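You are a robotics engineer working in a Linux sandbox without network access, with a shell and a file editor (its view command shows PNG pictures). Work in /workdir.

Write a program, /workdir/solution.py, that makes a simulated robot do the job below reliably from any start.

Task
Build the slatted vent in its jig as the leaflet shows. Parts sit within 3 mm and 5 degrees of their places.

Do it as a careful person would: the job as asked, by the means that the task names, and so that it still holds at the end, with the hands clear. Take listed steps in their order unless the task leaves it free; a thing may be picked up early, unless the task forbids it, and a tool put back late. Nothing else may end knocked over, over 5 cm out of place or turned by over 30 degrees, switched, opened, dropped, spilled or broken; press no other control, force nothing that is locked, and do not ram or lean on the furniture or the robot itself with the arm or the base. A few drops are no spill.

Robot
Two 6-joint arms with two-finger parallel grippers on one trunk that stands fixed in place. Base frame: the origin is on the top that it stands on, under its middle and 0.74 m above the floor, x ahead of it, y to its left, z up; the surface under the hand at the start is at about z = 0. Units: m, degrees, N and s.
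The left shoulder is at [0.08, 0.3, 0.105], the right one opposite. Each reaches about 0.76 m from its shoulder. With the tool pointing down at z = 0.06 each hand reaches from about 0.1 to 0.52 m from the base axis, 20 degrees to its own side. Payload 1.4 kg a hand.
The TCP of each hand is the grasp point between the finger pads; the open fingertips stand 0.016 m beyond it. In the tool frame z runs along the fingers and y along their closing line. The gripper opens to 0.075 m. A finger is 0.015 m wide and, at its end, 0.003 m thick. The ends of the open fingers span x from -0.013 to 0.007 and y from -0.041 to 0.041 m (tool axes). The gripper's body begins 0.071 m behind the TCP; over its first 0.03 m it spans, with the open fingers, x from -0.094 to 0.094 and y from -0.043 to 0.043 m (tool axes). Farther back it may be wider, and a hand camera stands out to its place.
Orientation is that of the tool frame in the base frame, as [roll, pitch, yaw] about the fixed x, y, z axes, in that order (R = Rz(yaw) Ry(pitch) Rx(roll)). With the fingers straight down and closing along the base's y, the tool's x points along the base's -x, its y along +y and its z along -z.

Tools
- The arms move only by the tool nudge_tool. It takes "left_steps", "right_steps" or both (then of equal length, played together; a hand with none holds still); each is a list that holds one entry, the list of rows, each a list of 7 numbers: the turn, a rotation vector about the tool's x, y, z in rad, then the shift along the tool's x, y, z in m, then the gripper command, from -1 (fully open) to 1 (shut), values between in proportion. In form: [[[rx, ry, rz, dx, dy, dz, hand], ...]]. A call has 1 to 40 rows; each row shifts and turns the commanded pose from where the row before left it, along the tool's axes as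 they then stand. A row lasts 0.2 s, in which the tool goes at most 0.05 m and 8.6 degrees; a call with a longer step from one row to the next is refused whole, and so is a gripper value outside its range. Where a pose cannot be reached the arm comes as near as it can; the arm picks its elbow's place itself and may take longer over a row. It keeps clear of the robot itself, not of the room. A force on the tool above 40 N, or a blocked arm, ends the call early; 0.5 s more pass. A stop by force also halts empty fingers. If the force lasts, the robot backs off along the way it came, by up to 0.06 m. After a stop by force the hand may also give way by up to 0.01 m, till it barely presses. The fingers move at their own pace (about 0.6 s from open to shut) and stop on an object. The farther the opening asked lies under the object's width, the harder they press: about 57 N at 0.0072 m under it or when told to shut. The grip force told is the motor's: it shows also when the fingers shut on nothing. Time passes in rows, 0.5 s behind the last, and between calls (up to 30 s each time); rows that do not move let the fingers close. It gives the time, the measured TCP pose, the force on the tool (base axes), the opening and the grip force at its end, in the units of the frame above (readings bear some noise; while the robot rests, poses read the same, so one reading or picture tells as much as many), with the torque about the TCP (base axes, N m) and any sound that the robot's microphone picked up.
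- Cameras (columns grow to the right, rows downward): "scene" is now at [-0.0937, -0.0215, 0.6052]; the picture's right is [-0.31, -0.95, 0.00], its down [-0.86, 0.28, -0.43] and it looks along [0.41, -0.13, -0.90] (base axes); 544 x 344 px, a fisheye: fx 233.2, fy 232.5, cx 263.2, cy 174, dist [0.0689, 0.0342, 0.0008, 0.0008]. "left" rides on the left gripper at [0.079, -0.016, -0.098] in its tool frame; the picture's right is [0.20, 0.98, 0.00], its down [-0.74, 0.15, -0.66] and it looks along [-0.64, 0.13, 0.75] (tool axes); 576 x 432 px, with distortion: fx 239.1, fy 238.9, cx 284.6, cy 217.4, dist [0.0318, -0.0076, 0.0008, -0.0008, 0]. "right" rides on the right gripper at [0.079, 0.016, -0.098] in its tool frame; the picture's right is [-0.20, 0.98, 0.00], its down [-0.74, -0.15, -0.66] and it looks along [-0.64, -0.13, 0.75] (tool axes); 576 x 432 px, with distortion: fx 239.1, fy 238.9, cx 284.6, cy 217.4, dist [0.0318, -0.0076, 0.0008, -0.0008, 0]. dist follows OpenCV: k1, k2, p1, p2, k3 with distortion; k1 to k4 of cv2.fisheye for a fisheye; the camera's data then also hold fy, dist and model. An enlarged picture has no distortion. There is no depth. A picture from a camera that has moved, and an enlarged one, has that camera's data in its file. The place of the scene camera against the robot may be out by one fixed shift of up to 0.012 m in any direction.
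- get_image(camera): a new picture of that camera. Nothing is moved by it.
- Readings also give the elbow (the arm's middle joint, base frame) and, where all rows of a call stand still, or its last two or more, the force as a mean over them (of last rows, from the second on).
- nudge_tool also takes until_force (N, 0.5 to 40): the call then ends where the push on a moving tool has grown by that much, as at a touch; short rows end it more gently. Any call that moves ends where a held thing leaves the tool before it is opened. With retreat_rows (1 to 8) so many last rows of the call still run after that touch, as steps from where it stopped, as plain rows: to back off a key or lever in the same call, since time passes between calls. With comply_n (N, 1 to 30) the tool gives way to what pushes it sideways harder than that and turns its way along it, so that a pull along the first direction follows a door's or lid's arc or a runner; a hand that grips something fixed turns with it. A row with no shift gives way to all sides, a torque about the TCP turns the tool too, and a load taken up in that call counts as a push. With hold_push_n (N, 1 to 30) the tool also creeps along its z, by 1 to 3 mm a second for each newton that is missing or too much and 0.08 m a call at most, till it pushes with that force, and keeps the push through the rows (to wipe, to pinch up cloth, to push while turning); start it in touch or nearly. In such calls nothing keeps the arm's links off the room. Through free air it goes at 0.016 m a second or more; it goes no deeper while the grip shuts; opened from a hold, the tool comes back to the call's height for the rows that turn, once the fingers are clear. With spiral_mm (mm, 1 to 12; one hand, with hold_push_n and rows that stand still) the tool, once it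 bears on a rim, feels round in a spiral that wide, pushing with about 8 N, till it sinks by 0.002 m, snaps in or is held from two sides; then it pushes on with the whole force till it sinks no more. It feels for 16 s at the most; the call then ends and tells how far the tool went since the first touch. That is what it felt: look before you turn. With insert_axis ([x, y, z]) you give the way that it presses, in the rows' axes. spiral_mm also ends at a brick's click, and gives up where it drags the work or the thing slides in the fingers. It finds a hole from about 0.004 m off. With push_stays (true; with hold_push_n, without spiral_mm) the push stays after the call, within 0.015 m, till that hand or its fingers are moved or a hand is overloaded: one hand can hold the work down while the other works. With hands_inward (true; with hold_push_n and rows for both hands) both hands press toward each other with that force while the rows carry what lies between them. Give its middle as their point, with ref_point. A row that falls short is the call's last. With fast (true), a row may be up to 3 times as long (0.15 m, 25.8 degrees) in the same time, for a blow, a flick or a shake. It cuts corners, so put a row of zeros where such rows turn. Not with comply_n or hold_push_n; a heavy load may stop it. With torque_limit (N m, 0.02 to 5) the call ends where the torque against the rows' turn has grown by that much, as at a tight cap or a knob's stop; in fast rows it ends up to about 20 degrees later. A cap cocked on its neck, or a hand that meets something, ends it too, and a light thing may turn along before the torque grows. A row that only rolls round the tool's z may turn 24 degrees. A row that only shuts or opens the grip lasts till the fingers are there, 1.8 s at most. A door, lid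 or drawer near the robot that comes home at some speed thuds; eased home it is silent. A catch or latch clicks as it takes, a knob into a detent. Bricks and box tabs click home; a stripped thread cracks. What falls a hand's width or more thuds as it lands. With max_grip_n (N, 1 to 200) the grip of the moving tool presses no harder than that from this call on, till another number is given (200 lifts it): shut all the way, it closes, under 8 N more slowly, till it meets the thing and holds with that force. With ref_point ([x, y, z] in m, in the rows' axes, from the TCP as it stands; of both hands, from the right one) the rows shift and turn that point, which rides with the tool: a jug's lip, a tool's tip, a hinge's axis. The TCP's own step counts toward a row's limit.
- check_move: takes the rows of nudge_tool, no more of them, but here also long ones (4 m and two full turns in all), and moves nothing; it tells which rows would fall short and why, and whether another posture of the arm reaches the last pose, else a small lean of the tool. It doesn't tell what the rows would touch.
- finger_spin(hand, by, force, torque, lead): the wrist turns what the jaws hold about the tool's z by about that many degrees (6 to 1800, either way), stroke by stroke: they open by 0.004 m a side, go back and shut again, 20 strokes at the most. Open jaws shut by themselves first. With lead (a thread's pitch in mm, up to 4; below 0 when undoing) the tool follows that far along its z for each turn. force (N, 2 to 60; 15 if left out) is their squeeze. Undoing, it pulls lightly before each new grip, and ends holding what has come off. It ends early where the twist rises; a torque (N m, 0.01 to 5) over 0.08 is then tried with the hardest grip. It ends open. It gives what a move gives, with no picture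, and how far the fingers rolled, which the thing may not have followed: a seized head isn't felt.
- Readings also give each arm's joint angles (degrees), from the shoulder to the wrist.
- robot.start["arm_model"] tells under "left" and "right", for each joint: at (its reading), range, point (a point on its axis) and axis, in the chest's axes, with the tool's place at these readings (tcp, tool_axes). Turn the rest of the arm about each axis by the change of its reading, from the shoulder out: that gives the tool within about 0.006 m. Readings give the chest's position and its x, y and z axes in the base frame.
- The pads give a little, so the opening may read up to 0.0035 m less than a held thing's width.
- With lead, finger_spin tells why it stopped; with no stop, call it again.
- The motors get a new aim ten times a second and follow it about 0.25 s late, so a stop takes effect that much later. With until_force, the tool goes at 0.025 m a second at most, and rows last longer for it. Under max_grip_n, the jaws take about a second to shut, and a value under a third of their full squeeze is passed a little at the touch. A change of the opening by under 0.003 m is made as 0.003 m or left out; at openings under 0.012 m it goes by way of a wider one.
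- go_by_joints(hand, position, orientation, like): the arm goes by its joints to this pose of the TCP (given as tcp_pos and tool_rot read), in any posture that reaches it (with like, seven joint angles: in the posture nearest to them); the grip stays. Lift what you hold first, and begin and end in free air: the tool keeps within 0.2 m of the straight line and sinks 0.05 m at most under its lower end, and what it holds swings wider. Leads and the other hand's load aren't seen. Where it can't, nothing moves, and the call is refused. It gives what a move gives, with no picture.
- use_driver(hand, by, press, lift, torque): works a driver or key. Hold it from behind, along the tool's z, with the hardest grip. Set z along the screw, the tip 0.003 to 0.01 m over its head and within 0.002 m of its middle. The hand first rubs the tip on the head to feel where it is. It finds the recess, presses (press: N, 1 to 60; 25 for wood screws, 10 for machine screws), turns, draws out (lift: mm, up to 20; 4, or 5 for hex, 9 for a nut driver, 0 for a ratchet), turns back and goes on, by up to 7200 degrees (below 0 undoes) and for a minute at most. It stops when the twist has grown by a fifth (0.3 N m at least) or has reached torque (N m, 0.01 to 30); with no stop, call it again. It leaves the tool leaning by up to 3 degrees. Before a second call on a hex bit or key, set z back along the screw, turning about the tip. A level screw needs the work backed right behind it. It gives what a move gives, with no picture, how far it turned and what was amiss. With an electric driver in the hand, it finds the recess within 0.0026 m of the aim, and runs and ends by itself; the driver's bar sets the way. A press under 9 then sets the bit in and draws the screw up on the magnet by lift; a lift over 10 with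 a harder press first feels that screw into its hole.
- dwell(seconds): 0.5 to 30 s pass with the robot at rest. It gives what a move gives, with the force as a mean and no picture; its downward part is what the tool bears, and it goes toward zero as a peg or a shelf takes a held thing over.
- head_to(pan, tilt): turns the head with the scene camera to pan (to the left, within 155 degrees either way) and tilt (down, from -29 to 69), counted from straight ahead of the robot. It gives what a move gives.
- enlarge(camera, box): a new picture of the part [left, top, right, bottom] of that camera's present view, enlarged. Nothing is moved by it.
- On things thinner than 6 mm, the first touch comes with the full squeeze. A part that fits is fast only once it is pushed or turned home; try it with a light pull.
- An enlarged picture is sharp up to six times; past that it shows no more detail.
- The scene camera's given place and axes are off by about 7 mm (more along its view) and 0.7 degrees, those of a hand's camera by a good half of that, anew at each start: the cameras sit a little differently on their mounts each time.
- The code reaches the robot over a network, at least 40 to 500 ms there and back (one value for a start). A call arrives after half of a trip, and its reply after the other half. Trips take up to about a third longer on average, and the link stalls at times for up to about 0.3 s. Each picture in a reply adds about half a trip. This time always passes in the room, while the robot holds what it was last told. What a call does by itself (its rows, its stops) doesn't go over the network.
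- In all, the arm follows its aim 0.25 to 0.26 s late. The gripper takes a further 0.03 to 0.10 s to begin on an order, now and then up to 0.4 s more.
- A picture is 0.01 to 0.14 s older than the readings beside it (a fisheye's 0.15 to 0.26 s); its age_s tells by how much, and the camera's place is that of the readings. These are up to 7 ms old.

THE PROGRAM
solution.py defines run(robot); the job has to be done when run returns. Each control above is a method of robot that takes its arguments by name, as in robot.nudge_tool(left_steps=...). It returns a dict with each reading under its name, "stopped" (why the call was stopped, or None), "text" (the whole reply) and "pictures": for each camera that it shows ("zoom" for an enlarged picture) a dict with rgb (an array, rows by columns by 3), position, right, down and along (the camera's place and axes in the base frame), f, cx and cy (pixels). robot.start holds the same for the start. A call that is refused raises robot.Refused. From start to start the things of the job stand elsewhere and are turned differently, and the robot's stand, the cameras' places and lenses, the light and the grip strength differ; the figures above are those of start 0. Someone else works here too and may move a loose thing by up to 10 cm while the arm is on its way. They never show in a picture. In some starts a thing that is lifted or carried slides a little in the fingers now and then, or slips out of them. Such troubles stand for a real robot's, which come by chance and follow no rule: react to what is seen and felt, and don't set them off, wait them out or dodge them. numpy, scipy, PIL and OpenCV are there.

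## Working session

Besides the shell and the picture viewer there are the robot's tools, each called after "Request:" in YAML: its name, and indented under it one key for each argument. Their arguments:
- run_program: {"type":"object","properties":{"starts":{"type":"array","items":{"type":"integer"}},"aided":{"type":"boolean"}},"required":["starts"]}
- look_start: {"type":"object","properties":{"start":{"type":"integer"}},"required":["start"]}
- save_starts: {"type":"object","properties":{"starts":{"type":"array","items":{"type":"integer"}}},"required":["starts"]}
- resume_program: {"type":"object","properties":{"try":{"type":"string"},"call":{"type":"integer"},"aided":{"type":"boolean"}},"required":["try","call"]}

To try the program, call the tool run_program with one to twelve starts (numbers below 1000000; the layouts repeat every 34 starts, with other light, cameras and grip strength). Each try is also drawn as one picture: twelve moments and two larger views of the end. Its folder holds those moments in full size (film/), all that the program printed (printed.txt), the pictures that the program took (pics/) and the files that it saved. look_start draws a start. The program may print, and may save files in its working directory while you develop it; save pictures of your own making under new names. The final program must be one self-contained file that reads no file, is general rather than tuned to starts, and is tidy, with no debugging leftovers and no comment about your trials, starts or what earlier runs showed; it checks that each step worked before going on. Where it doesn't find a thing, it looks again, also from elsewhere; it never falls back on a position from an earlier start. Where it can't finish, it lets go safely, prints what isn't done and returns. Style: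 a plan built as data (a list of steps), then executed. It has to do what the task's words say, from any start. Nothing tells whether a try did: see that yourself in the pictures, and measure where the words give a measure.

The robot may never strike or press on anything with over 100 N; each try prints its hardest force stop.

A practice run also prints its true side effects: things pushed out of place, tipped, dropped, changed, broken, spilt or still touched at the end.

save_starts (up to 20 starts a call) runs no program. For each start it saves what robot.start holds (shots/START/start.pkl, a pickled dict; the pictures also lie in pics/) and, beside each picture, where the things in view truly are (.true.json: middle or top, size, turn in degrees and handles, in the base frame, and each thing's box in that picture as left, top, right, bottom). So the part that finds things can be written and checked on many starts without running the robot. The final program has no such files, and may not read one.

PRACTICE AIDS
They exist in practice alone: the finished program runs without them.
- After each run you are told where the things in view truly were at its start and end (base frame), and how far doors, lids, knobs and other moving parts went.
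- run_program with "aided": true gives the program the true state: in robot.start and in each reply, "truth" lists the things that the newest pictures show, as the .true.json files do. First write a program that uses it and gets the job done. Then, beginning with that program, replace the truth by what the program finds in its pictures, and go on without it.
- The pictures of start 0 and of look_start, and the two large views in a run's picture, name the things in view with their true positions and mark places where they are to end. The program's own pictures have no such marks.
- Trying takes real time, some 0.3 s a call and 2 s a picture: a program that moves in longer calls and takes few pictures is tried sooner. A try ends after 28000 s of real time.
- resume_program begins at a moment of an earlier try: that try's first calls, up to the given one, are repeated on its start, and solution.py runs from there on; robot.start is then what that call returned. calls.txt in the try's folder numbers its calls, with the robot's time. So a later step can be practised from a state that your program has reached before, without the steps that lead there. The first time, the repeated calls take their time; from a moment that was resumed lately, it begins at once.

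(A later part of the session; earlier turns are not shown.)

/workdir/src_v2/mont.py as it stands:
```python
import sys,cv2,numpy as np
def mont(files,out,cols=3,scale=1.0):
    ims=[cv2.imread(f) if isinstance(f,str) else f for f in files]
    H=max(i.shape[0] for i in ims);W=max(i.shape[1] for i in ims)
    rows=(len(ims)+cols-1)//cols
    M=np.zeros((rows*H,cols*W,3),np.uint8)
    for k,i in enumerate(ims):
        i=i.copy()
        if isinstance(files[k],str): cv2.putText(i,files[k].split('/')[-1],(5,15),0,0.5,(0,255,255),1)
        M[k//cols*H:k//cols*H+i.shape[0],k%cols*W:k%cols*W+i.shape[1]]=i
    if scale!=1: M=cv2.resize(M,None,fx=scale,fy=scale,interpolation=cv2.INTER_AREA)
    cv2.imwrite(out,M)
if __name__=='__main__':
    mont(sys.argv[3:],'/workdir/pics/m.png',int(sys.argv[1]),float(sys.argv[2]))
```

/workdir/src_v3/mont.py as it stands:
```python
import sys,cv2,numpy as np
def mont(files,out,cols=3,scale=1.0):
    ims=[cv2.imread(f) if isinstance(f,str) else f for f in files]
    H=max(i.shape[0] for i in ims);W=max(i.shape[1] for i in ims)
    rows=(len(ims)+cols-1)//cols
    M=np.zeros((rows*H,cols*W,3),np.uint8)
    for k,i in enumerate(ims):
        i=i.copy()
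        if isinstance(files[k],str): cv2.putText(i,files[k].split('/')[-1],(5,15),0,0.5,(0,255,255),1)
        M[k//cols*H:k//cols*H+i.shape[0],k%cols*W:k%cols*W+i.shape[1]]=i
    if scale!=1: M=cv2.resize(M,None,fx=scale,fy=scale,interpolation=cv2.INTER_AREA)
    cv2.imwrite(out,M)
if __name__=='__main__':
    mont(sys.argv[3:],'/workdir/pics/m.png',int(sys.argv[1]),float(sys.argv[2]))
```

```bash
cd /workdir && cat src/debug.py && cat src/sim0.py && cat ev lg2 /tmp/f.sh; ls runs | tail -15
```

```text
# ---- development only: logging, overlays, checkpoints
import json,pickle,time,os,traceback,io
np.set_printoptions(precision=2,suppress=True,linewidth=220)
RESUME=None; STOP=None; PICS=True; VERB=False; DROPS={}
#CONFIG
class Proxy:
    def __init__(s,r): s.r=r; s.start=r.start; s.Refused=r.Refused; s.n=0; s.pics=0; s.truth=[]; s.clock=0; s.last=None
    def __getattr__(s,k):
        def f(**kw):
            s.n+=1; s.pics+=k in('get_image','enlarge'); rep=getattr(s.r,k)(**kw); s.clock=rep.get('clock',s.clock); s.last=rep
            if rep.get('truth') and rep.get('pictures'): s.truth=rep['truth']
            if rep.get('stopped'): log('STOPPED',rep['stopped'])
            snd=[l for l in rep.get('text','').splitlines() if 'sound' in l.lower() or 'heard' in l.lower()]
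            if snd: log('SOUND',snd)
            return rep
        return f
_T0=time.time(); _P=None; _L=None; _depth=0
def log(*a):
    global _L
    if _L is None: _L=open('log.txt','w')
    print('%4d %5.0f'%(_P.n if _P else 0,_P.clock if _P else 0),' '*_depth+' '.join(str(x) for x in a),file=_L,flush=True)
def s6(d): return '[%5.1f %5.1f %5.1f|%5.2f %5.2f %5.2f]'%(*(d[:3]*1e3),*(d[3:]/DEG))
def registry():
    g=globals(); R={k:v for k,v in g.items() if isinstance(v,(type,Shape,Kind,Holder))}
    for k in KIT: R['shape '+k.name]=k.shape
    for h in (RACK,BLOCK): R['shape '+h.name]=h.shape
    for nm,L in (('SH',SHELVES),('ST',STAND),('LK',LINK_SHAPES),('FL',FINGERS['left']),('FR',FINGERS['right'])):
        for i,v in enumerate(L): R[nm+str(i)]=v
    R['robot']=_P; R['Refused']=_P.Refused; return R
def save(b,name):
    ids={id(v):k for k,v in registry().items()}
    class P(pickle.Pickler):
        def persistent_id(s,o): return ids.get(id(o))
    P(open(name,'wb')).dump(b)
def load(name):
    R=registry()
    class U(pickle.Unpickler):
        def persistent_load(s,k): return R[k]
    return U(open(name,'rb')).load()
def draw(fit,view,label=''):
    im=np.clip(view.rgb,0,255).astype(np.uint8)[:,:,::-1].copy()
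    for e in fit.edges:
        if e.view is not view: continue
        px=project(view.lens,apply(inv(view.camera.world)@e.body.world,e.points)); s=e.support()
        for p,q in zip(px,s): cv2.circle(im,tuple(int(v) for v in np.rint(p*16)),10,(0,255,0) if q>0.3 else (0,0,255),-1,cv2.LINE_AA,4)
    cv2.putText(im,label,(5,15),0,0.5,(0,255,255),1)
    return im
def wrap(cls,name,before=None,after=None,indent=0):
    if not hasattr(cls,name): return
    f=getattr(cls,name)
    def g(self,*a,**k):
        global _depth
        c=before(self,*a,**k) if before else None
        _depth+=indent
        try: r=f(self,*a,**k)
        except Setback as e:
            if not getattr(e,'told',0): log('SETBACK',e); e.told=1
            raise
        finally: _depth-=indent
        if after: after(self,c,r,*a,**k)
        return r
    setattr(cls,name,g)
_B=None; _STEP=None; _GOAL=None
def to_true(bench):
    y0=min((.05,0,-.05,-.1),key=lambda y:abs(y-bench.jig.T[1,3])); return pose((.312,y0,0))@inv(bench.jig.T)
def truth_of(bench,part):
    c=(to_true(bench)@part.world)[:3,3]
    ts=[t for t in _P.truth if part.name in t['name'] and 'centre' in t]
    if not ts: return ''
    t=min(ts,key=lambda t:np.linalg.norm(t['centre']-c)); return 'est-true %s y%s t%s'%(((c-t['centre'])*1e3).round(1),t.get('yaw'),t.get('tilt'))
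def after_look(bench,c,fit,arm,*a,**k):
    m='look %s inn %s sup %.2f/%d'%(arm.hand[0],s6(step_between(c,arm.tool.T)),*fit.support())
    if arm.held:
        m+=' held %.2f/%d %s'%(*fit.support(arm.held),s6(step_between(_HOLD,arm.held.T)) if _HOLD is not None else '')
        if _GOAL is not None and _GOAL.kind is arm.held.kind:
            h=bench.seat(_GOAL); tw=min(arm.held.kind.twins,key=lambda t:apart(h@t,arm.held.world)[1]); W=arm.held.world@inv(tw)
            if apart(h,W)[0]<0.12: m+=' seat '+s6(np.r_[W[:3,3]-h[:3,3],turn_of(W@inv(h))])
        m+=' '+truth_of(bench,arm.held)
    elif _PART is not None and _PART in fit.watched:
        m+=' part %.2f/%d %s %s'%(*fit.support(_PART),s6(step_between(_HOLD,inv(arm.tool.T)@_PART.world)) if _PART in bench.loose or _PART.is_adrift else '',truth_of(bench,_PART))
    low=[(p.name,)+tuple(np.round(fit.support(p),2)) for p in bench.loose if fit.support(p)[1]>=40 and fit.support(p)[0]<0.38 and p.parent is None]
    log(m); json.dump(_P.truth,open('lk/%04d.json'%_P.n,'w'),default=list)
    if low: log('LOW',[(a,float(b),int(c)) for a,b,c in low])
    if PICS:
        os.makedirs('ov',exist_ok=True)
        for i,v in enumerate(fit.views): cv2.imwrite('ov/%04d_%d.jpg'%(_P.n,i),draw(fit,v,str(_P.n)),[1,88])
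_HOLD=None; _PART=None
def tell(s):
    h=s.hold.tool
    return '%s cost %.1f z %s tip %s tilt %s open %.0f short %.0f'%(s.arm.hand,s.cost,h[:3,2].round(2),((h@pose(FINGERTIP))[:3,3]*1e3).round(),s.tilt,s.opening*1e3,s.short*1e3)
def before_pick(b,part,s):
    global _HOLD,_PART
    _HOLD=inv(s.hold.tool); _PART=part
    log('PICK',part.name,'at',(part.world[:3,3]*1e3).round(),'up',part.world[2,:3].round(2),tell(s))
def before_push(b,part,s,shift):
    global _HOLD,_PART
    _HOLD=inv(s.hold.tool); _PART=part
    log('PUSH',part.name,'at',(part.world[:3,3]*1e3).round(),'by',(shift*1e3).round(),tell(s))
def before_hand(b,place,giver,s):
    global _HOLD,_PART
    _HOLD=inv(s.twin@s.hold.tool); _PART=giver.held
    log('HAND_OVER',(place[:3,3]*1e3).round(),tell(s))
def before_seat(b,st,s):
    global _GOAL,_HOLD
    _GOAL=st; _HOLD=inv(s.hold.tool); log('INSERT' if st.name in STEPS else 'SET_DOWN',(b.bench.seat(st)[:3,3]*1e3).round(),tell(s))
def before_do(b,st):
    global _STEP
    save(b,'state_%d.pkl'%_P.n)
    if st is not _STEP: log('==== STEP',st.name,'real %.0fs'%(time.time()-_T0))
    _STEP=st
_travel=Builder.travel
def travel(b,arm,goal):
    if arm.held and _STEP and _STEP.name in DROPS and goal is not None:
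        f=DROPS.pop(_STEP.name)
        if f is None: f=np.random.default_rng([int(abs(v)*1e4) for v in _P.start['left_tcp_pos']]+[_P.n]).random()
        path=np.array([arm.joints]+b.planner.route(arm,goal)); d=np.r_[0,np.cumsum(np.abs(np.diff(path,axis=0)).max(1)+1e-9)]
        mid=np.array([np.interp(f*d[-1],d,c) for c in path.T]); arm.go([q for q,e in zip(path[1:],d[1:]) if e<f*d[-1]]+[mid])
        log('INJECT drop',round(f,2),(arm.held.world[:3,3]*1e3).round()); arm.set_opening(arm.opening+0.014); arm.set_opening(0)
        raise Setback('injected drop')
    _travel(b,arm,goal)
Builder.travel=travel
def force(arm): return 'F%s'%np.round(_P.last[arm.hand+'_force'])
def after_follow(c,part):
    d=step_between(c,part.T)
    if np.abs(d[:3]).max()>2e-3 or np.abs(d[3:]).max()>1.5*DEG: log('SLID',s6(d))
_ff=Bench._follow_load
def _fl(part,views,bodies):
    c=part.T.copy(); _ff(part,views,bodies); after_follow(c,part)
Bench._follow_load=staticmethod(_fl)
def after_view(a,c,v):
    st=_P.start; m=inv(a._pose_in(st))@camera_pose(st['pictures'][a.hand])
    T=camera_pose(v.lens)@inv(m); R=tool_pose(a.hand,a.joints); d=np.r_[T[:3,3]-R[:3,3],step_between(R,T)[3:]]
    if np.abs(d[3:]).max()>0.17*DEG: log('DRIFT',s6(d))
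wrap(Arm,'view',None,after_view)
def before_look(b,arm,*a,**k):
    os.makedirs('lk',exist_ok=True); save((b,arm,a,_P.pics,_STEP and _STEP.name),'lk/%04d.pkl'%(_P.n+1)); return arm.tool.T.copy()
wrap(Bench,'look',before_look,after_look)
for nm in ('enter','push_home','back_out'): wrap(Seating,nm,(lambda nm:lambda b,*a,**k:log(nm.upper()))(nm))
wrap(Builder,'pick',before_pick,indent=1)
wrap(Builder,'push',before_push,indent=1)
wrap(Builder,'hand_over',before_hand,indent=1)
wrap(Builder,'seat',before_seat,indent=1)
wrap(Builder,'advance',before_do)
for nm in ('recover','search','withdraw'): wrap(Builder,nm,(lambda nm:lambda b,*a,**k:log(nm.upper()))(nm),indent=1)
wrap(Planner,'way_for',lambda *a:time.time(),lambda p,c,r,st:time.time()-c>3 and log('planned in %.0fs'%(time.time()-c)))
wrap(Bench,'find_in_seat',lambda b,st,l:st.name in b.seated,lambda b,c,r,st,l:not c and st.name in b.seated and log('FOUND_IN_SEAT',st.name,b.seated[st.name].stand_out))
wrap(Bench,'_fit_in_guides',None,lambda b,c,r,p,st,v:log('presence %.1f'%r))
wrap(Arm,'go',None,lambda s,c,r,path,**k:log('go',s.hand[0],'n',len(path),'miss',(s.joints-path[-1])/DEG))
wrap(Arm,'settle',lambda s,j,*a:(j-s.joints)*s.FINE/DEG,lambda s,c,r,j,f,*a:a or log('settle',c,'left',(j-s.joints)*s.FINE/DEG))
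wrap(Arm,'follow',None,lambda s,c,r,path,**k:log('follow miss',(s.joints-path[-1])/DEG,force(s)))
wrap(Arm,'lower',lambda s,q,**k:s.joints.copy(),lambda s,c,r,q,**k:log('lower %.1f mm, short %.1f'%((q-c[1])*s.lever(s.joints)*1e3,(q-s.joints[1])*s.lever(s.joints)*1e3),'others',(s.joints-c)/DEG,force(s)))
wrap(Arm,'send',None,lambda s,c,r,cmds:VERB and log('    send',len(cmds),'cmd-read',(s.command+s.sag-s.joints)/DEG,'read',s.joints/DEG))
wrap(Arm,'wiggle',None,lambda s,c,r,j,z:log('wiggle',z,force(s)))
wrap(Arm,'set_opening',None,lambda s,c,r,o:log('opening %.1f -> %.1f'%(o*1e3,s.opening*1e3),force(s)))
wrap(Arm,'calibrate_camera',lambda s:s.camera.T.copy(),lambda s,c,r:log('mount',c[:3,3]*1e3,s6(step_between(c,s.camera.T))))
def after_survey(b,c,r,*a,**k):
    miss={k.name:b.missing(k) for k in KIT if b.missing(k)}
    log('SURVEY missing',miss,'jig',b.jig.T[:2,3]*1e3,[(p.name,((to_true(b)@p.world)[:3,3]*1e3).round().tolist(),p.world[2,:3].round(2).tolist(),truth_of(b,p)) for p in b.loose if p.is_adrift])
    save((b,_SURVEY.views),'survey_%d.pkl'%_P.n)
_si=Survey.__init__
def _sn(s,v,m):
    global _SURVEY
    _SURVEY=s; _si(s,v,m)
Survey.__init__=_sn
wrap(Bench,'find_missing',None,after_survey)
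wrap(Bench,'check_seated',None,lambda b,c,r,arm,st:(p:=b.seated[st.name]) and log('SEATED',st.name,'out %.1f'%(p.stand_out*1e3),truth_of(b,p),s6(np.r_[(inv(b.jig.T)@p.T)[:3,3]-st.home[:3,3],min((turn_of(inv(b.jig.T)@p.T@t@inv(st.home)) for t in p.kind.twins),key=np.linalg.norm)])))
_run=run
def run(robot):
    global _P,Builder,PLAN
    _P=Proxy(robot)
    if STOP: PLAN=PLAN[:[s.name for s in PLAN].index(STOP)+1]
    if RESUME:
        b=load(RESUME); _P.n=int(RESUME.split('_')[-1][:-4]); b.troubles=(Setback,robot.Refused,np.linalg.LinAlgError); b.prepare=lambda:b.__dict__.pop('prepare'); cls=Builder; Builder=lambda r:b
        globals()['BuilderClass']=cls
    try: _run(_P)
    except Exception as e:
        log(traceback.format_exc()); print('FAILED',_STEP and _STEP.name,repr(e))
    log('END real %.0fs'%(time.time()-_T0))
# offline world from the truth of a saved start, for testing the planner
exec(open('/workdir/src/dev.py').read()); exec(open('/workdir/src/truth.py').read())
def world(n):
    st=pickle.load(open(f'/workdir/shots/{n}/start.pkl','rb'))
    class R: start=st
    things={}
    for f in glob.glob(f'/workdir/shots/{n}/pics/*.true.json'):
        d=json.load(open(f)); d=d if isinstance(d,list) else d.get('things',d)
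        for t in d: things[(t['name'],tuple(t['centre']))]=t
    TB=truth_bodies(things.values())
    ys=[b.T[1,3] for b in TB if b.kind is SLAT]
    y0=min((.05,0,-.05,-.1),key=lambda y:max(min(abs(v-(y-.312+.095-.038*k)) for k in range(6)) for v in ys))
    arms=[Arm(R,h) for h in HANDS]
    for a in arms: a.joints=a.parked.copy(); a._place_bodies()
    B=Bench(R,arms); B.jig=jig=Body('jig',JIG,pose((.312,y0,0)))
    B.fixtures+=[jig]+[Body('shelf',s,pose(),jig,exact=False) for s in SHELVES]
    for h,p in ((RACK,(.288,y0-.312,0)),(BLOCK,(.465,y0-.092,0))):
        f=Body(h.name,h.shape,pose(p)); B.fixtures.append(f); B.loose+=[Part(h.kind,q,f) for q in h.places]
    B.loose+=[Part(b.kind,b.T) for b in TB if b.kind not in (SLAT,DOWEL)]
    far=max(b.corners()[:,0].max() for b in B.loose if b.kind is BOARD)
    B.fixtures.append(Body('leaflet',LEAFLET,pose((max(.56,far+.02),y0,0))@rot('y',LEAFLET_LEAN),exact=False))
    return B,y0
def lean_of(h): return np.degrees(np.arccos(-h[2,2]))
def play(B,P,st):
    """plays a step's ways on the model; returns a tag"""
    tag=''
    for _ in range(6):
        try: w=P.way_for(st)
        except Setback as e: return tag+'FAIL[%s %s]'%(st.name,[(p.world[:2,3]*1e3).round().tolist() for p in B.loose if p.kind is st.kind])
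        for leg in w.legs:
            s=leg.stand
            for a in B.arms: a.joints=a.parked+(a is s.arm)*0.3*np.eye(6)[5]; a._place_bodies()
            if type(leg) is Pick: part=leg.part; B.loose.remove(part); part.parent=s.arm.tool; part.T=inv(s.hold.tool); s.arm.held=part; tag+=s.arm.hand[0]
            if type(leg) is HandOver: part=leg.giver.held; leg.giver.held=None; part.parent=s.arm.tool; part.T=inv(s.hold.tool); s.arm.held=part; tag+='=>%s(%.1f)'%(s.arm.hand[0],w.cost)
            if type(leg) is Push: leg.part.T=shifted(leg.part.T,leg.shift-unit(leg.shift)*.012); tag+='rake%s%s(%.1f)>'%(s.arm.hand[0],(unit(leg.shift)[:2]).round(1),w.cost)
            if type(leg) is Seat:
                part=s.arm.held; s.arm.held=None; part.parent=None; part.is_adrift=False; part.T=B.seat(leg.step)@s.twin
                if leg.step is st: B.seated[st.name]=part; return tag+'%.1f'%w.cost+(':s%.0f'%(s.short*1e3) if s.short else '')
                B.loose.append(part); tag+='(%.0f,%.0f,%.0f|%.1f)>'%(part.T[0,3]*1e3,part.T[1,3]*1e3,turn_of(part.T)[2]/DEG,w.cost)
    return tag+'LOOP'
if __name__=='__main__':
  for n in map(int,sys.argv[1:]):
    B,y0=world(n); P=Planner(B); out=[]; t=time.time()
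    for st in PLAN:
        parts=[p for p in B.loose if p.kind is st.kind]
        if not parts: out.append('unseen'); B.seated[st.name]=Part(st.kind,B.seat(st)); continue
        out.append(play(B,P,st))
        if st.name not in B.seated: B.loose.remove(parts[0]); B.seated[st.name]=Part(st.kind,B.seat(st))
    print(n,y0,'%.0fs'%(time.time()-t),' '.join(out),flush=True)
#!/usr/bin/env python3
# unusual events per run, and the true final errors
import sys,glob,re,json,os
import numpy as np
for a in sys.argv[1:]:
  for d in sorted(glob.glob(f'/workdir/runs/{a}*')):
    if not os.path.exists(d+'/log.txt'): continue
    steps=[]; cur=None; end=''
    for l in open(d+'/log.txt'):
        w=l.split()
        if len(w)<3 or not w[0].isdigit():
            if 'Error' in l: end+=l.strip()[:100]
            continue
        if w[2]=='====': cur=dict(n=w[0],name=l.split('STEP ')[1].split(' real')[0],ENTER=0,follow=0,wiggle=0,BACK_OUT=0,look=0,x=[]); steps.append(cur); continue
        if w[2]=='END': end+=' '.join(w)
        if not cur: continue
        if w[2] in cur: cur[w[2]]+=1
        t=None
        if w[2] in ('SETBACK',): t=w[0]+':'+' '.join(w[3:])[:60]
        if w[2] in ('SOUND','SET_DOWN','PUSH','INJECT','FOUND_IN_SEAT','HAND_OVER','DRIFT'): t=w[0]+':'+w[2]
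        if w[2]=='SLID':
            v=[float(x) for x in re.findall(r'-?\d+\.\d+',l[l.index('['):])]; t='slid%.0f/%.0f'%(np.linalg.norm(v[:3]),np.linalg.norm(v[3:]))
        if w[2]=='SURVEY' and 'missing {}' not in l: t=w[0]+':'+l[l.index('missing'):l.index('}')+1]
        if w[2]=='SEATED':
            o=float(l.split(' out ')[1].split()[0])
            if o>2: t='out%.1f'%o
        if t and (not cur['x'] or cur['x'][-1].split(':',1)[-1]!=t.split(':',1)[-1]): cur['x'].append(t)
    out=[]
    for s in steps:
        x=list(s['x'])[:9]
        if s['ENTER']>1 or s['wiggle']>1 or s['follow']>7: x.insert(0,'e%d f%d w%d'%(s['ENTER'],s['follow'],s['wiggle']))
        if x: out.append('[%s@%s %s]'%(s['name'].replace('facing','F').replace('end board','B').replace('dowel','D'),s['n'],' '.join(x)))
    print(d.split('/')[-1],end,' '.join(out))
#!/bin/bash
# lg2 RUN pattern lines: very compact log
./lg "$1" "$2" ${3:-60} 230 | grep -v "^[0-9]* [0-9]* settle" | sed 's/look \(.\) inn \[[^]]*\] sup [0-9./]* /\1 /; s/others \[[^]]*\]//; s/n [0-9] miss \[[^]]*\]//; s/miss \[[^]]*\]//; s/^\([0-9]*\) [0-9]* /\1 /'
f () 
{ 
    awk "/STEP $2/{p=1;next} /==== STEP/{p=0} p" runs/$1/log.txt | awk '/INSERT/{p=1} p' | grep -v " settle\| go \|DRIFT" | sed 's/look \(.\) inn \[[^]]*\] sup [0-9./]* /\1 /; s/others \[[^]]*\]//; s/^ *\([0-9]*\) *[0-9]* */\1 /; s/  */ /g; s/\[ /[/g; s/est-true \[[^]]*\]//' | cut -c1-170
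}
018_start8
019_start10
019_start3
020_start0
020_start1
020_start12
020_start14
020_start15
020_start16
020_start17
020_start18
020_start4
020_start6
020_start7
020_start9
```

```bash
cd /workdir && source /tmp/f.sh; for s in 0 1 4 17; do echo "== $s"; f 020_start$s "short"; done 2>&1 | cut -c1-200 | head -150
```

```text
== 0
== 1
== 4
== 17
```

```bash
cd /workdir && source /tmp/f.sh; for s in 4 17; do for e in left right; do echo "== $s $e"; f 020_start$s "$e short"; done; done 2>&1 | cut -c1-170 | head -170
```

```text
== 4 left
738 INSERT [317. 29. 64.] right cost 0.5 z [0.17 0. -0.98] tip [0. 0. -2.] tilt 0 open 46 short 0
740 r held 0.83/54 [0.2 -0.0 0.3| 0.08 -0.00 0.02] seat [-5.7 -4.8 44.5|-1.51 -0.25 0.52]  y-90.0 t2
740 ENTER
744 r held 0.79/108 [0.2 0.0 0.4| 0.05 0.09 -0.05] seat [-0.7 0.2 13.2| 0.52 -0.18 -0.26]  y-91.0 t0
747 r held 0.78/107 [0.2 0.0 0.4| 0.07 0.06 0.00] seat [1.5 1.3 11.6| 0.85 -0.56 0.05]  y-90.0 t1
750 r held 0.76/109 [0.3 -0.0 0.3| 0.04 0.00 0.03] seat [-0.7 0.0 11.3| 0.28 -0.29 -0.01]  y-90.0 t0
753 r held 0.76/109 [0.2 0.1 0.5| 0.10 0.12 0.01] seat [-0.1 -0.4 11.5| 0.50 -0.07 0.25]  y-90.0 t0
756 r held 0.78/108 [0.2 -0.0 0.3| 0.04 0.05 0.02] seat [0.2 0.2 11.5| 0.32 -0.54 -0.11]  y-90.0 t1
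757 lower 8.5 mm, short 1.9 F[-1. -3. 0.]
759 r held 0.73/109 [0.2 0.1 0.5| 0.12 -0.03 0.04] seat [-0.2 -0.2 5.7|-0.31 -0.07 -0.07]  y-90.0 t0
759 PUSH_HOME
760 follow miss [-0.12 -0.49 0.85 -0.11 0.16 -0.07] F[0. 0. 0.]
761 follow miss [-0.12 -0.83 0.1 0.63 0.16 -0.01] F[0. 2. 5.]
763 SLID [-0.2 -0.1 0.3|-0.12 2.90 -0.05]
763 r held 0.71/106 [-0.0 0.0 0.7| 0.11 2.62 0.19] seat [-0.2 -0.4 2.9|-0.07 2.38 -0.02]  y-90.0 t2
764 follow miss [-0.32 -1.88 0.98 -0.08 -0.36 -0.11] F[1. -1. 4.]
766 r held 0.71/109 [0.1 0.0 0.9| 0.07 3.22 0.24] seat [-0.4 -0.6 5.6| 1.00 0.28 -0.19]  y-90.0 t1
768 follow miss [-0.18 -1. 1.71 -0.97 0.42 0.13] F[-2. -5. -2.]
769 follow miss [-0.3 -1.43 -0.32 1.05 0.36 0.13] F[3. 3. 6.]
771 r held 0.69/112 [0.0 -0.0 1.1| 0.11 3.60 0.27] seat [-1.2 -0.8 6.1| 0.37 -0.33 -0.41]  y-91.0 t0
772 follow miss [-0.12 -1.62 -0.22 1.33 0.15 0.17] F[1. 1. 6.]
773 wiggle 0.7 F[-1. 0. 4.]
775 r held 0.69/111 [0.1 0.0 1.1| 0.10 3.64 0.28] seat [-1.2 -0.7 6.0| 0.41 -0.29 -0.27]  y-91.0 t0
777 follow miss [-0. -0.64 1.26 -0.01 0.01 0.26] F[-2. -2. -2.]
778 follow miss [-0.08 -0.99 -0.38 1.56 0.09 0.31] F[3. 6. 7.]
780 SLID [-0.4 -0.0 0.3|-0.08 2.53 -0.29]
780 r held 0.69/113 [-0.2 -0.0 1.0| 0.06 5.88 0.34] seat [-1.1 -0.5 3.2|-0.14 2.38 -0.17]  y-90.0 t2
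781 follow miss [-0.3 -1.52 -0.25 1.23 -0.66 -0.1 ] F[2. 1. 4.]
782 wiggle 0.7 F[2. 1. 4.]
784 r held 0.63/107 [-0.1 -0.0 1.5| 0.07 7.50 0.42] seat [-0.4 -0.5 3.9| 0.84 1.66 -0.26]  y-91.0 t3
786 follow miss [-0.07 -0.45 1. 0.08 -0.2 0.02] F[0. -1. 0.]
787 follow miss [-0.07 -0.93 -1.05 2.2 -0.1 0.02] F[1. 2. 7.]
789 SLID [-0.2 0.0 -0.2|-0.04 1.97 -0.43]
789 r held 0.65/109 [-0.3 -0.1 1.2| 0.11 9.42 0.40] seat [-0.1 -0.7 3.1|-0.06 2.22 -0.15]  y-90.0 t2
790 follow miss [-0.18 -1.99 0.05 0.84 0.04 -0.22] F[1. -0. 5.]
791 wiggle 0.7 F[2. 2. 5.]
793 SLID [-0.1 0.1 0.2|-0.07 2.83 -0.41]
793 r held 0.66/111 [-0.4 -0.1 1.5| 0.09 12.35 0.45] seat [-0.3 -0.2 3.5| 0.74 2.23 -0.06]  y-90.0 t3
795 opening 46.0 -> 46.0 F[2. 2. 1.]
795 WITHDRAW
796 follow miss [-0.08 -0.04 1.93 -0.35 -0.01 -0.04] F[-1. -0. -2.]
798 r part 0.53/102  y-90.0 t10
798 presence 79.0
798 SEATED left short facing out 1.2  y-90.0 t10 [-0.6 -0.3 1.0|-0.33 -0.06 -0.95]
== 4 right
812 INSERT [316. -245. 64.] right cost 1.5 z [0.5 0. -0.87] tip [0. 0. 0.] tilt 0 open 46 short 0
814 r held 0.63/58 [-0.7 0.3 1.0|-0.56 -0.27 -0.32] seat [2.0 -6.4 44.9|-0.39 -0.09 -0.46]  y-91.0 t2
814 ENTER
818 r held 0.65/154 [-0.8 -0.0 0.6|-0.90 0.13 -0.52] seat [0.4 -1.4 18.8| 0.29 -1.18 -0.43]  y-91.0 t2
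821 r held 0.63/152 [-0.9 0.1 0.7|-0.83 0.13 -0.43] seat [1.5 0.4 19.8| 0.41 -1.54 0.01]  y-90.0 t2
822 lower 16.5 mm, short 4.3 F[-5. -2. 5.]
824 SLID [0.5 -0.1 -0.1| 0.85 -5.32 0.39]
824 r held 0.66/157 [-0.5 -0.0 0.7|-0.13 -5.15 0.18] seat [1.0 -0.4 7.7| 0.17 -4.27 0.47]  y-90.0 t4
825 wiggle 0.7 F[-4. -0. 4.]
826 lower 2.0 mm, short 1.3 F[-6. -1. 5.]
828 r held 0.64/144 [-0.5 -0.1 0.7|-0.07 -5.53 0.24] seat [1.4 0.3 7.4| 0.95 -4.38 0.13]  y-90.0 t5
829 wiggle 1.3 F[-5. -0. 4.]
830 lower 2.0 mm, short 1.4 F[-6. -1. 7.]
832 r held 0.64/144 [-0.5 -0.1 0.6|-0.04 -5.83 0.26] seat [1.7 0.2 7.1| 1.44 -4.46 0.22]  y-90.0 t5
832 BACK_OUT
833 follow miss [0.21 -0.23 0.56 -0.94 0.3 0.04] F[-0. 0. -1.]
833 ENTER
837 r held 0.69/153 [-0.5 -0.1 0.7|-0.02 -5.88 0.25] seat [0.7 -0.7 15.8| 0.18 -1.34 -0.17]  y-91.0 t2
840 r held 0.67/154 [-0.6 -0.0 0.8| 0.04 -5.82 0.28] seat [1.4 0.9 16.1| 0.53 -1.47 0.10]  y-90.0 t2
843 r held 0.69/153 [-0.5 -0.2 0.8| 0.05 -5.95 0.25] seat [0.5 -0.2 15.9| 0.25 -1.39 -0.00]  y-91.0 t2
844 lower 12.7 mm, short 6.2 F[-6. -0. 4.]
846 SLID [0.2 0.2 -0.3|-0.07 -2.56 -0.25]
846 r held 0.69/144 [-0.3 -0.1 0.5|-0.04 -8.50 0.43] seat [0.1 -0.3 9.3|-0.29 -2.58 0.13]  y-90.0 t3
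847 wiggle 0.7 F[-4. -1. 3.]
848 lower 2.0 mm, short 1.6 F[-5. -1. 5.]
850 r held 0.69/140 [-0.2 -0.1 0.3|-0.04 -10.16 0.41] seat [1.4 -0.0 8.0| 0.50 -3.61 -0.02]  y-91.0 t4
851 wiggle 1.3 F[-2. 0. 5.]
852 lower 2.0 mm, short 1.6 F[-4. -2. 7.]
854 r held 0.68/134 [-0.1 -0.1 0.3|-0.12 -10.81 0.43] seat [1.9 0.2 7.7| 0.78 -3.95 -0.02]  y-91.0 t4
854 BACK_OUT
855 follow miss [0.09 -0.45 0.74 -1.04 0.24 0.02] F[-1. -0. -2.]
855 ENTER
859 r held 0.69/148 [-0.1 -0.1 0.3|-0.02 -10.85 0.46] seat [0.3 0.4 16.9| 0.55 -1.35 -0.18]  y-91.0 t2
860 lower 13.7 mm, short 2.9 F[-4. 0. 3.]
862 r held 0.66/146 [-0.1 -0.1 0.3|-0.11 -11.11 0.46] seat [-0.2 0.2 6.4|-0.16 0.67 -0.16]  y-91.0 t1
862 PUSH_HOME
863 follow miss [-0.05 -0.84 0.31 -0.15 -0.14 0.08] F[0. 1. 0.]
864 follow miss [0.12 -1.08 -0.65 0.42 -0.1 0.18] F[-2. -0. 6.]
866 SLID [0.2 0.1 0.1| 0.05 -1.95 -0.47]
866 r held 0.65/132 [0.0 -0.0 0.3|-0.06 -12.98 0.38] seat [1.7 -2.0 5.1| 0.40 -3.13 -0.61]  y-91.0 t3
867 follow miss [0.33 -1.29 -0.88 0.82 0.28 0.3 ] F[-3. 0. 7.]
869 r held 0.64/137 [0.1 0.0 0.3|-0.18 -14.47 0.26] seat [1.6 -1.0 5.3| 0.11 -2.94 -0.07]  y-90.0 t3
871 follow miss [0.09 -0.37 0.59 -1.17 0. 0.06] F[1. 0. 0.]
872 follow miss [0.12 -1.24 -0.75 0.49 -0.15 0.05] F[3. -0. 7.]
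874 r held 0.66/127 [0.3 0.0 0.1|-0.18 -15.51 0.39] seat [1.2 -0.9 3.4| 0.48 -2.44 0.05]  y-90.0 t3
875 follow miss [0.15 -1.41 -0.82 0.82 -0.2 0.16] F[-2. -0. 6.]
876 wiggle 0.7 F[0. 1. 6.]
878 r held 0.63/142 [0.3 0.0 0.1|-0.27 -16.29 0.28] seat [1.2 -0.9 3.6| 0.54 -2.20 -0.09]  y-90.0 t2
880 follow miss [-0.03 -0.21 0.62 -1.2 -0.36 0.08] F[2. 1. -1.]
881 follow miss [0.07 -0.63 -0.57 0.3 -0.41 0.17] F[1. 2. 5.]
883 r held 0.63/136 [0.3 -0.0 -0.0|-0.12 -15.50 0.43] seat [0.2 -0.7 -0.3| 0.71 0.15 -0.03]  y-90.0 t0
885 opening 46.0 -> 46.0 F[2. 1. -0.]
885 WITHDRAW
886 follow miss [0.19 -1.05 0.92 -0.51 -0.01 0.05] F[-0. -1. -0.]
888 r part 0.66/190  y-90.0 t0
888 presence 123.5
888 SEATED right short facing out 0.4  y-90.0 t0 [-0.4 -1.0 0.1| 0.21 0.20 -0.10]
891 opening 46.0 -> 45.8 F[-0. 0. -0.]
892 opening 46.0 -> 46.0 F[-1. -0. -0.]
892 END real 1549s
== 17 left
663 INSERT [311. 127. 64.] right cost 1.6 z [-0.34 0. -0.94] tip [0. 0. -1.] tilt 0 open 46 short 2
666 r held 0.79/72 [-0.8 0.0 0.4| 0.03 0.07 -0.06] seat [-9.4 -3.0 35.2|-1.30 1.21 0.08]  y-90.0 t1
666 ENTER
670 r held 0.79/72 [-0.8 -0.0 0.4| 0.05 0.09 -0.09] seat [-1.7 1.7 14.9| 1.34 -0.03 0.04]  y-90.0 t2
673 r held 0.78/72 [-0.8 -0.0 0.4| 0.04 0.14 -0.10] seat [-1.3 0.4 15.4| 1.00 -0.29 0.16]  y-90.0 t1
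676 r held 0.79/72 [-0.8 -0.0 0.4| 0.04 0.15 -0.09] seat [0.5 1.1 16.4| 1.42 -0.48 -0.03]  y-90.0 t2
679 r held 0.78/72 [-0.8 -0.0 0.4| 0.04 0.16 -0.10] seat [-1.0 0.5 16.7| 1.29 -0.28 -0.12]  y-90.0 t1
682 r held 0.78/72 [-0.8 -0.0 0.4| 0.04 0.21 -0.10] seat [-0.3 0.2 16.8| 1.12 -0.52 0.08]  y-90.0 t1
683 lower 13.8 mm, short 3.1 F[-2. -2. 1.]
685 r held 0.82/72 [-0.8 -0.0 0.5| 0.03 0.19 -0.11] seat [0.2 0.4 7.4| 0.17 -0.15 0.05]  y-90.0 t0
685 PUSH_HOME
686 follow miss [-0.01 -0.32 0.26 -0.01 0.14 -0.12] F[-0. -1. -1.]
687 follow miss [-0.03 -0.38 -1.16 0.95 0.63 -0.05] F[-1. -1. 3.]
689 r held 0.81/72 [-0.8 -0.0 0.4| 0.03 0.17 -0.08] seat [2.1 2.7 9.0| 0.34 -0.61 -0.10]  y-90.0 t1
690 follow miss [-0.07 -0.44 -1.44 1.23 0.54 -0.08] F[0. 4. 6.]
692 r held 0.81/72 [-0.8 -0.0 0.4| 0.04 0.16 -0.08] seat [2.4 3.1 8.9| 0.43 -0.67 -0.07]  y-90.0 t1
694 follow miss [-0.02 -0.02 0.26 -0.02 0.38 0.29] F[-1. -6. -2.]
695 follow miss [-0.05 -0.68 -1.19 0.8 0.5 -0.19] F[0. 3. 6.]
697 r held 0.79/72 [-0.8 -0.0 0.4| 0.04 0.13 -0.10] seat [0.1 4.5 9.5| 0.78 -0.80 0.16]  y-90.0 t1
698 follow miss [0.11 -0.89 -1.02 0.79 0.71 0.02] F[-0. 1. 7.]
699 wiggle 0.7 F[0. 0. 3.]
701 r held 0.79/72 [-0.7 -0.0 0.4| 0.06 -0.05 -0.11] seat [0.2 2.7 9.4| 0.37 -0.80 0.23]  y-90.0 t1
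703 follow miss [-0.01 -0.1 0.26 -0.01 0.59 0.06] F[0. 0. -1.]
704 follow miss [-0.01 -0.59 -1.54 1.43 0.77 0.04] F[0. 1. 5.]
706 r held 0.79/72 [-0.7 -0.0 0.4| 0.05 -0.02 -0.12] seat [0.2 2.7 9.2| 0.36 -0.96 -0.13]  y-90.0 t1
707 follow miss [0.14 -0.66 -1.73 1.69 0.87 -0.14] F[1. 5. 8.]
708 wiggle 0.7 F[1. 4. 7.]
710 r held 0.78/64 [-0.6 0.0 0.4| 0.05 -0.15 -0.14] seat [0.2 1.1 8.6|-0.05 -0.89 -0.05]  y-90.0 t1
712 follow miss [-0. -0.09 0.11 0.13 0.56 -0.08] F[1. 4. 2.]
713 follow miss [0.09 -0.71 -1.56 1.4 0.8 0.01] F[0. 5. 7.]
715 r held 0.78/64 [-0.6 -0.0 0.3| 0.07 -0.18 -0.14] seat [0.3 2.9 8.7| 0.49 -0.96 -0.11]  y-90.0 t1
716 follow miss [0.03 -0.84 -1.84 1.81 0.82 -0.27] F[0. 4. 8.]
717 wiggle 0.7 F[0. -0. 3.]
719 r held 0.78/64 [-0.6 0.0 0.3| 0.07 -0.20 -0.15] seat [0.2 1.0 8.6| 0.01 -1.01 -0.03]  y-90.0 t1
719 BACK_OUT
720 follow miss [0.11 0.05 -0.07 0.26 0.49 0.07] F[-1. -4. -1.]
720 ENTER
724 r held 0.73/65 [-0.5 0.2 0.5| 0.01 -0.09 -0.13] seat [-0.8 -1.7 16.6| 0.41 0.07 -0.06]  y-90.0 t1
727 r held 0.76/64 [-0.6 -0.0 0.4| 0.06 -0.14 -0.14] seat [-0.0 0.7 17.2| 0.82 -0.02 -0.05]  y-90.0 t1
728 lower 14.2 mm, short 1.4 F[-1. -3. 2.]
730 r held 0.79/64 [-0.7 -0.0 0.3| 0.07 -0.16 -0.17] seat [-0.0 -0.2 3.2|-0.72 0.38 -0.13]  y-90.0 t1
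730 PUSH_HOME
731 follow miss [-0.04 0.07 -0.16 0.55 -0.04 -0.02] F[0. 1. 1.]
732 follow miss [-0.01 -0.01 0.26 0.19 0.05 -0.01] F[1. 4. 3.]
734 r held 0.74/65 [-0.7 -0.0 0.3| 0.09 -0.17 -0.13] seat [0.5 0.8 -0.6|-0.38 0.01 0.25]  y-90.0 t0
736 opening 46.0 -> 46.0 F[-0. -0. 0.]
736 WITHDRAW
737 follow miss [-0. 0.11 -0.48 0.1 0.03 0.09] F[-0. -2. -0.]
739 r part 0.74/104  y-90.0 t0
739 presence 59.4
739 SEATED left short facing out -0.3  y-90.0 t0 [0.5 1.1 -0.5|-0.37 0.09 0.13]
== 17 right
771 INSERT [311. -146. 64.] right cost 0.2 z [0. 0. -1.] tip [0. 0. -3.] tilt 0 open 46 short 2
773 r held 0.80/57 [-0.0 0.0 -1.2| 0.02 -0.40 0.01] seat [-1.5 0.7 45.3|-1.11 0.08 0.49]  y91.0 t1
773 ENTER
777 r held 0.70/134 [0.0 0.2 -0.9| 0.10 -0.14 -0.07] seat [-0.6 0.9 16.9| 0.61 -0.66 0.17]  y91.0 t1
780 r held 0.70/134 [0.1 0.1 -1.1| 0.13 -0.26 -0.08] seat [0.2 0.3 16.8| 0.48 -0.86 -0.03]  y90.0 t1
781 lower 13.7 mm, short 3.2 F[-5. -2. 3.]
783 r held 0.75/141 [0.0 0.1 -1.4| 0.18 -0.59 -0.08] seat [-0.4 -0.2 6.2|-0.52 0.66 -0.02]  y90.0 t1
783 PUSH_HOME
784 follow miss [0.21 0.36 -0.59 0.17 0.13 0.13] F[2. 1. 0.]
785 follow miss [0.26 -0.51 -0.56 0.21 0.11 0.16] F[-0. 0. 2.]
787 r held 0.75/138 [-0.0 0.0 -1.3| 0.12 -0.68 -0.17] seat [0.3 -0.2 4.4| 0.17 -0.81 0.15]  y91.0 t1
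```

```bash
cd /workdir && source /tmp/f.sh; for s in 0 1 4 6 7 9 12 14 15 16 17 18; do for e in left right; do echo -n "$s $e: "; f 020_start$s "$e short" | awk '/INSERT/{printf "%s %s | ", $1, $6} /PUSH_HOME/{p=1; printf "(%s) ", last} /BACK_OUT/{p=0; printf "BO "} /seat \[/{match($0,/seat \[[^]]*\]/); last=substr($0,RSTART+6,RLENGTH-7); if(p) printf "%s; ", last} /SEATED/{printf "=> %s %s", $7, $9}' | cut -c1-330; echo; done; done
```

```text
0 left: 681 right | (1.0 -0.4 4.4|-0.63 -0.05 -0.07) 0.7 0.6 0.1|-0.24 -0.09 0.15; => 1.9 t0

0 right: 733 right | (-0.0 0.3 5.9|-0.25 0.35 -0.16) 1.1 -0.9 0.2|-0.00 -0.16 -0.16; => 0.0 t0

1 left: 715 right | (2.4 -0.8 7.2|-0.33 0.02 0.15) 0.2 0.9 -0.6|-0.37 0.13 0.05; => 0.1 t0

1 right: 798 right | (0.0 -0.6 1.3|-0.61 1.35 0.01) 0.0 -0.6 -0.4| 0.14 -0.13 0.11; => -0.5 t0

4 left: 738 right | (-0.2 -0.2 5.7|-0.31 -0.07 -0.07) -0.2 -0.4 2.9|-0.07 2.38 -0.02; -0.4 -0.6 5.6| 1.00 0.28 -0.19; -1.2 -0.8 6.1| 0.37 -0.33 -0.41; -1.2 -0.7 6.0| 0.41 -0.29 -0.27; -1.1 -0.5 3.2|-0.14 2.38 -0.17; -0.4 -0.5 3.9| 0.84 1.66 -0.26; -0.1 -0.7 3.1|-0.06 2.22 -0.15; -0.3 -0.2 3.5| 0.74 2.23 -0.06; => 1.2 t10

4 right: 812 right | BO BO (-0.2 0.2 6.4|-0.16 0.67 -0.16) 1.7 -2.0 5.1| 0.40 -3.13 -0.61; 1.6 -1.0 5.3| 0.11 -2.94 -0.07; 1.2 -0.9 3.4| 0.48 -2.44 0.05; 1.2 -0.9 3.6| 0.54 -2.20 -0.09; 0.2 -0.7 -0.3| 0.71 0.15 -0.03; => 0.4 t0

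6 left: 729 right | (-0.1 -0.3 6.5|-0.07 -0.02 0.09) 0.2 0.6 -0.2|-0.28 0.04 -0.01; => 0.0 t0

6 right: 762 right | (-0.6 -0.6 4.5|-0.48 1.14 -0.14) -0.6 -1.1 4.1| 0.11 1.51 0.17; -0.9 -1.2 5.6| 0.75 -0.13 0.12; -0.9 -1.1 3.1| 0.51 2.27 0.13; -1.2 -1.2 4.7| 0.92 0.62 0.04; 1.1 -0.7 -0.2| 0.21 0.02 -0.05; => -0.2 t0

7 left: 686 right | (0.7 -1.0 3.5|-1.17 0.06 -0.09) 1.1 0.9 -0.5|-0.53 -0.03 0.08; => 0.1 t0

7 right: 740 right | (0.9 0.2 6.2|-0.29 0.37 0.19) -0.2 -0.9 0.9| 0.11 -0.24 -0.01; => -0.1 t0

9 left: 613 right | (0.6 -0.5 3.0|-0.66 0.48 -0.11) 0.6 0.1 -0.9|-0.20 0.16 0.01; => -0.1 t0

9 right: 661 right | (-0.4 -0.7 5.2|-0.64 0.93 0.02) 0.1 -0.3 0.3| 0.28 -0.05 0.30; => 0.8 t0

12 left: 633 right | (-0.1 0.1 5.9| 0.08 0.05 0.06) -0.8 0.9 0.0|-0.21 -0.02 0.19; => 0.2 t0

12 right: 669 right | BO (-0.1 0.1 3.9|-0.18 1.17 -0.15) 0.0 -0.8 -0.1| 0.14 -0.06 0.07; => -0.5 t0

14 left: 698 right | (0.6 0.4 1.6|-0.80 0.49 -0.15) 0.2 0.9 -0.9|-0.35 0.13 0.05; => 0.0 t0

14 right: 770 right | (-0.7 -0.9 4.5|-0.28 1.10 0.08) -0.2 -0.8 -0.5| 0.22 0.07 -0.02; => -0.4 t0

15 left: 682 right | (-0.3 -0.3 4.4|-0.07 -0.00 -0.10) -0.2 0.1 -1.6|-0.49 -0.02 -0.03; => -0.5 t0

15 right: 719 right | (-0.2 -0.5 2.0|-0.83 1.74 0.07) 1.3 0.6 4.9| 0.55 -0.67 -0.02; 1.3 0.6 4.7| 0.52 -0.71 -0.01; 0.2 -0.4 0.1| 0.50 -0.50 -0.00; => -0.3 t0

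16 left: 
16 right: 
17 left: 663 right | (0.2 0.4 7.4| 0.17 -0.15 0.05) 2.1 2.7 9.0| 0.34 -0.61 -0.10; 2.4 3.1 8.9| 0.43 -0.67 -0.07; 0.1 4.5 9.5| 0.78 -0.80 0.16; 0.2 2.7 9.4| 0.37 -0.80 0.23; 0.2 2.7 9.2| 0.36 -0.96 -0.13; 0.2 1.1 8.6|-0.05 -0.89 -0.05; 0.3 2.9 8.7| 0.49 -0.96 -0.11; 0.2 1.0 8.6| 0.01 -1.01 -0.03; BO (-0.0 -0.2 3.2|-0.72 0.38 -0.13) 0.5 0

17 right: 771 right | (-0.4 -0.2 6.2|-0.52 0.66 -0.02) 0.3 -0.2 4.4| 0.17 -0.81 0.15; 0.7 -0.2 2.8| 0.64 -2.05 0.29; => 1.4 t9

18 left: 694 right | (-0.2 -0.3 5.4|-0.33 -0.07 0.01) 0.5 0.4 -0.3|-0.63 -0.06 0.04; => 0.1 t0

18 right: 821 right | BO (-0.3 -0.7 3.1|-0.41 1.37 -0.02) -0.3 -0.9 0.0| 0.13 -0.24 -0.11; => -0.3 t0
```

```bash
cd /workdir && grep -n "STEP\|SETBACK\|PICK" runs/020_start16/log.txt | tail -30 | cut -c1-200; ls runs/020_start16/*.pkl | tail -20; cat src/dev.py
```

```text
815: 761  1154   SETBACK the left arm has no clear way
819: 763  1157   SETBACK the left arm has no clear way
823: 765  1160   SETBACK the left arm has no clear way
825: 765  1160  SETBACK the left arm has no clear way
829: 767  1163   SETBACK the left arm has no clear way
833: 769  1166   SETBACK the left arm has no clear way
837: 771  1169   SETBACK the left arm has no clear way
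839: 771  1169  SETBACK the left arm has no clear way
843: 773  1172   SETBACK the left arm has no clear way
847: 775  1176   SETBACK the left arm has no clear way
851: 777  1178   SETBACK the left arm has no clear way
853: 777  1178  SETBACK the left arm has no clear way
857: 779  1182   SETBACK the left arm has no clear way
861: 781  1185   SETBACK the left arm has no clear way
865: 783  1188   SETBACK the left arm has no clear way
867: 783  1188  SETBACK the left arm has no clear way
871: 785  1191   SETBACK the left arm has no clear way
875: 787  1194   SETBACK the left arm has no clear way
879: 789  1197   SETBACK the left arm has no clear way
881: 789  1197  SETBACK the left arm has no clear way
885: 791  1200   SETBACK the left arm has no clear way
889: 793  1203   SETBACK the left arm has no clear way
893: 795  1206   SETBACK the left arm has no clear way
895: 795  1206  SETBACK the left arm has no clear way
899: 797  1209   SETBACK the left arm has no clear way
903: 799  1212   SETBACK the left arm has no clear way
907: 801  1215   SETBACK the left arm has no clear way
910: 803  1218  SETBACK the left arm has no clear way
913: 805  1221  SETBACK the left arm has no clear way
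916: 807  1224  SETBACK the left arm has no clear way
runs/020_start16/state_563.pkl
runs/020_start16/state_612.pkl
runs/020_start16/state_666.pkl
runs/020_start16/state_705.pkl
runs/020_start16/state_723.pkl
runs/020_start16/state_729.pkl
runs/020_start16/state_735.pkl
runs/020_start16/state_741.pkl
runs/020_start16/state_747.pkl
runs/020_start16/state_753.pkl
runs/020_start16/state_759.pkl
runs/020_start16/state_765.pkl
runs/020_start16/state_771.pkl
runs/020_start16/state_777.pkl
runs/020_start16/state_783.pkl
runs/020_start16/state_789.pkl
runs/020_start16/state_795.pkl
runs/020_start16/state_87.pkl
runs/020_start16/survey_23.pkl
runs/020_start16/survey_37.pkl
import glob,pickle,json,sys,time,os
for f in sorted(glob.glob('/workdir/src/[a-z]_*.py')):
    exec(compile(open(f).read(),f,'exec'),globals())
sys.path.insert(0,'/workdir/src')
from mont import mont
np.set_printoptions(precision=2,suppress=True,linewidth=200)
def draw(fit,view,scale=1,label=''):
    im=np.clip(view.rgb,0,255).astype(np.uint8)[:,:,::-1].copy()
    if scale!=1: im=cv2.resize(im,None,fx=scale,fy=scale,interpolation=cv2.INTER_CUBIC)
    for e in fit.edges:
        if e.view is not view: continue
        px=project(view.lens,apply(inv(view.camera.world)@e.body.world,e.points)); s=e.support()
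        for p,q in zip(px,s):
            cv2.circle(im,tuple(np.rint(((p+0.5)*scale-0.5)*16).astype(int)),16,(0,255,0) if q>0.3 else (0,0,255),-1,cv2.LINE_AA,4)
    cv2.putText(im,label,(5,15),0,0.5,(0,255,255),1)
    return im
def s6(d): return '[%6.2f %6.2f %6.2f | %5.2f %5.2f %5.2f]'%(*(d[:3]*1e3),*(d[3:]/DEG))
def rectify(view,T,xs,ys,ppm=8):
    X,Y=np.meshgrid(np.arange(xs[0],xs[1],1/ppm),np.arange(ys[1],ys[0],-1/ppm))
    P=np.stack([X,Y,0*X],-1)*MM
    px=project(view.lens,apply(inv(view.camera.world)@T,P))
    im=(np.clip(sample(view.rgb,px),0,255)*view.inside(px)[...,None]).astype(np.uint8)[:,:,::-1].copy()
    for x in range(int(np.ceil(xs[0])),int(xs[1])):
        u=int((x-xs[0])*ppm); cv2.line(im,(u,0),(u,10 if x%5==0 else 4),(255,255,255),1)
        if x%10==0: cv2.putText(im,str(x),(u-10,24),0,0.4,(255,255,255),1)
    for y in range(int(np.ceil(ys[0])),int(ys[1])):
        v=int((ys[1]-y)*ppm); cv2.line(im,(0,v),(10 if y%5==0 else 4,v),(255,255,255),1)
        if y%10==0: cv2.putText(im,str(y),(12,v+4),0,0.4,(255,255,255),1)
    return im
from PIL import Image
def picture(png):
    d=json.load(open(png[:-4]+'.json')); d={k:(np.array(v) if isinstance(v,list) else v) for k,v in d.items()}
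    d['rgb']=np.array(Image.open(png).convert('RGB')); return d
def run_pics(run):
    return [f for f in sorted(glob.glob(glob.glob(f'/workdir/runs/{run}')[0]+'/pics/*.png'),key=lambda f:int(os.path.basename(f).split('_')[0])) if not os.path.basename(f).startswith('000')]
class Replay:
    """serves a run's pictures in order from the k-th on"""
    def __init__(s,run,k=0): s.files=run_pics(run); s.k=k; s.start=None
    def _next(s):
        f=s.files[s.k]; s.k+=1; return {'pictures':{os.path.basename(f)[:-4].split('_')[1]:picture(f)}}
    def get_image(s,**k): return s._next()
    def enlarge(s,**k): return s._next()
    def head_to(s,**k): pass
    def dwell(s,**k): pass
def registry(robot):
    g=globals(); R={k:v for k,v in g.items() if isinstance(v,(type,Shape,Kind,Holder))}
    for k in KIT: R['shape '+k.name]=k.shape
    for h in (RACK,BLOCK): R['shape '+h.name]=h.shape
    for nm,L in (('SH',SHELVES),('ST',STAND),('LK',LINK_SHAPES),('FL',FINGERS['left']),('FR',FINGERS['right'])):
        for i,v in enumerate(L): R[nm+str(i)]=v
    R['robot']=robot; R['Refused']=RuntimeError; return R
def load(name,robot=None):
    R=registry(robot)
    class U(pickle.Unpickler):
        def persistent_load(s,k): return R[k]
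    return U(open(name,'rb')).load()
def pic_index(run,call):
    """index in run_pics of the picture of that call"""
    n=[int(l.split()[0]) for l in open(glob.glob(f'/workdir/runs/{run}')[0]+'/calls.txt') if l.split()[-1] in('get_image','enlarge')]
    return n.index(call)
def wire(im,view,shape,T,col=(0,255,255),scale=1):
    for s in shape.solids:
        for a,b,*_ in s.edges:
            p=view.pixels_of(apply(T,np.array([a,b])))
            cv2.line(im,*[tuple(np.rint(((q+.5)*scale-.5)*16).astype(int).tolist()) for q in p],col,1,cv2.LINE_AA,4)
```

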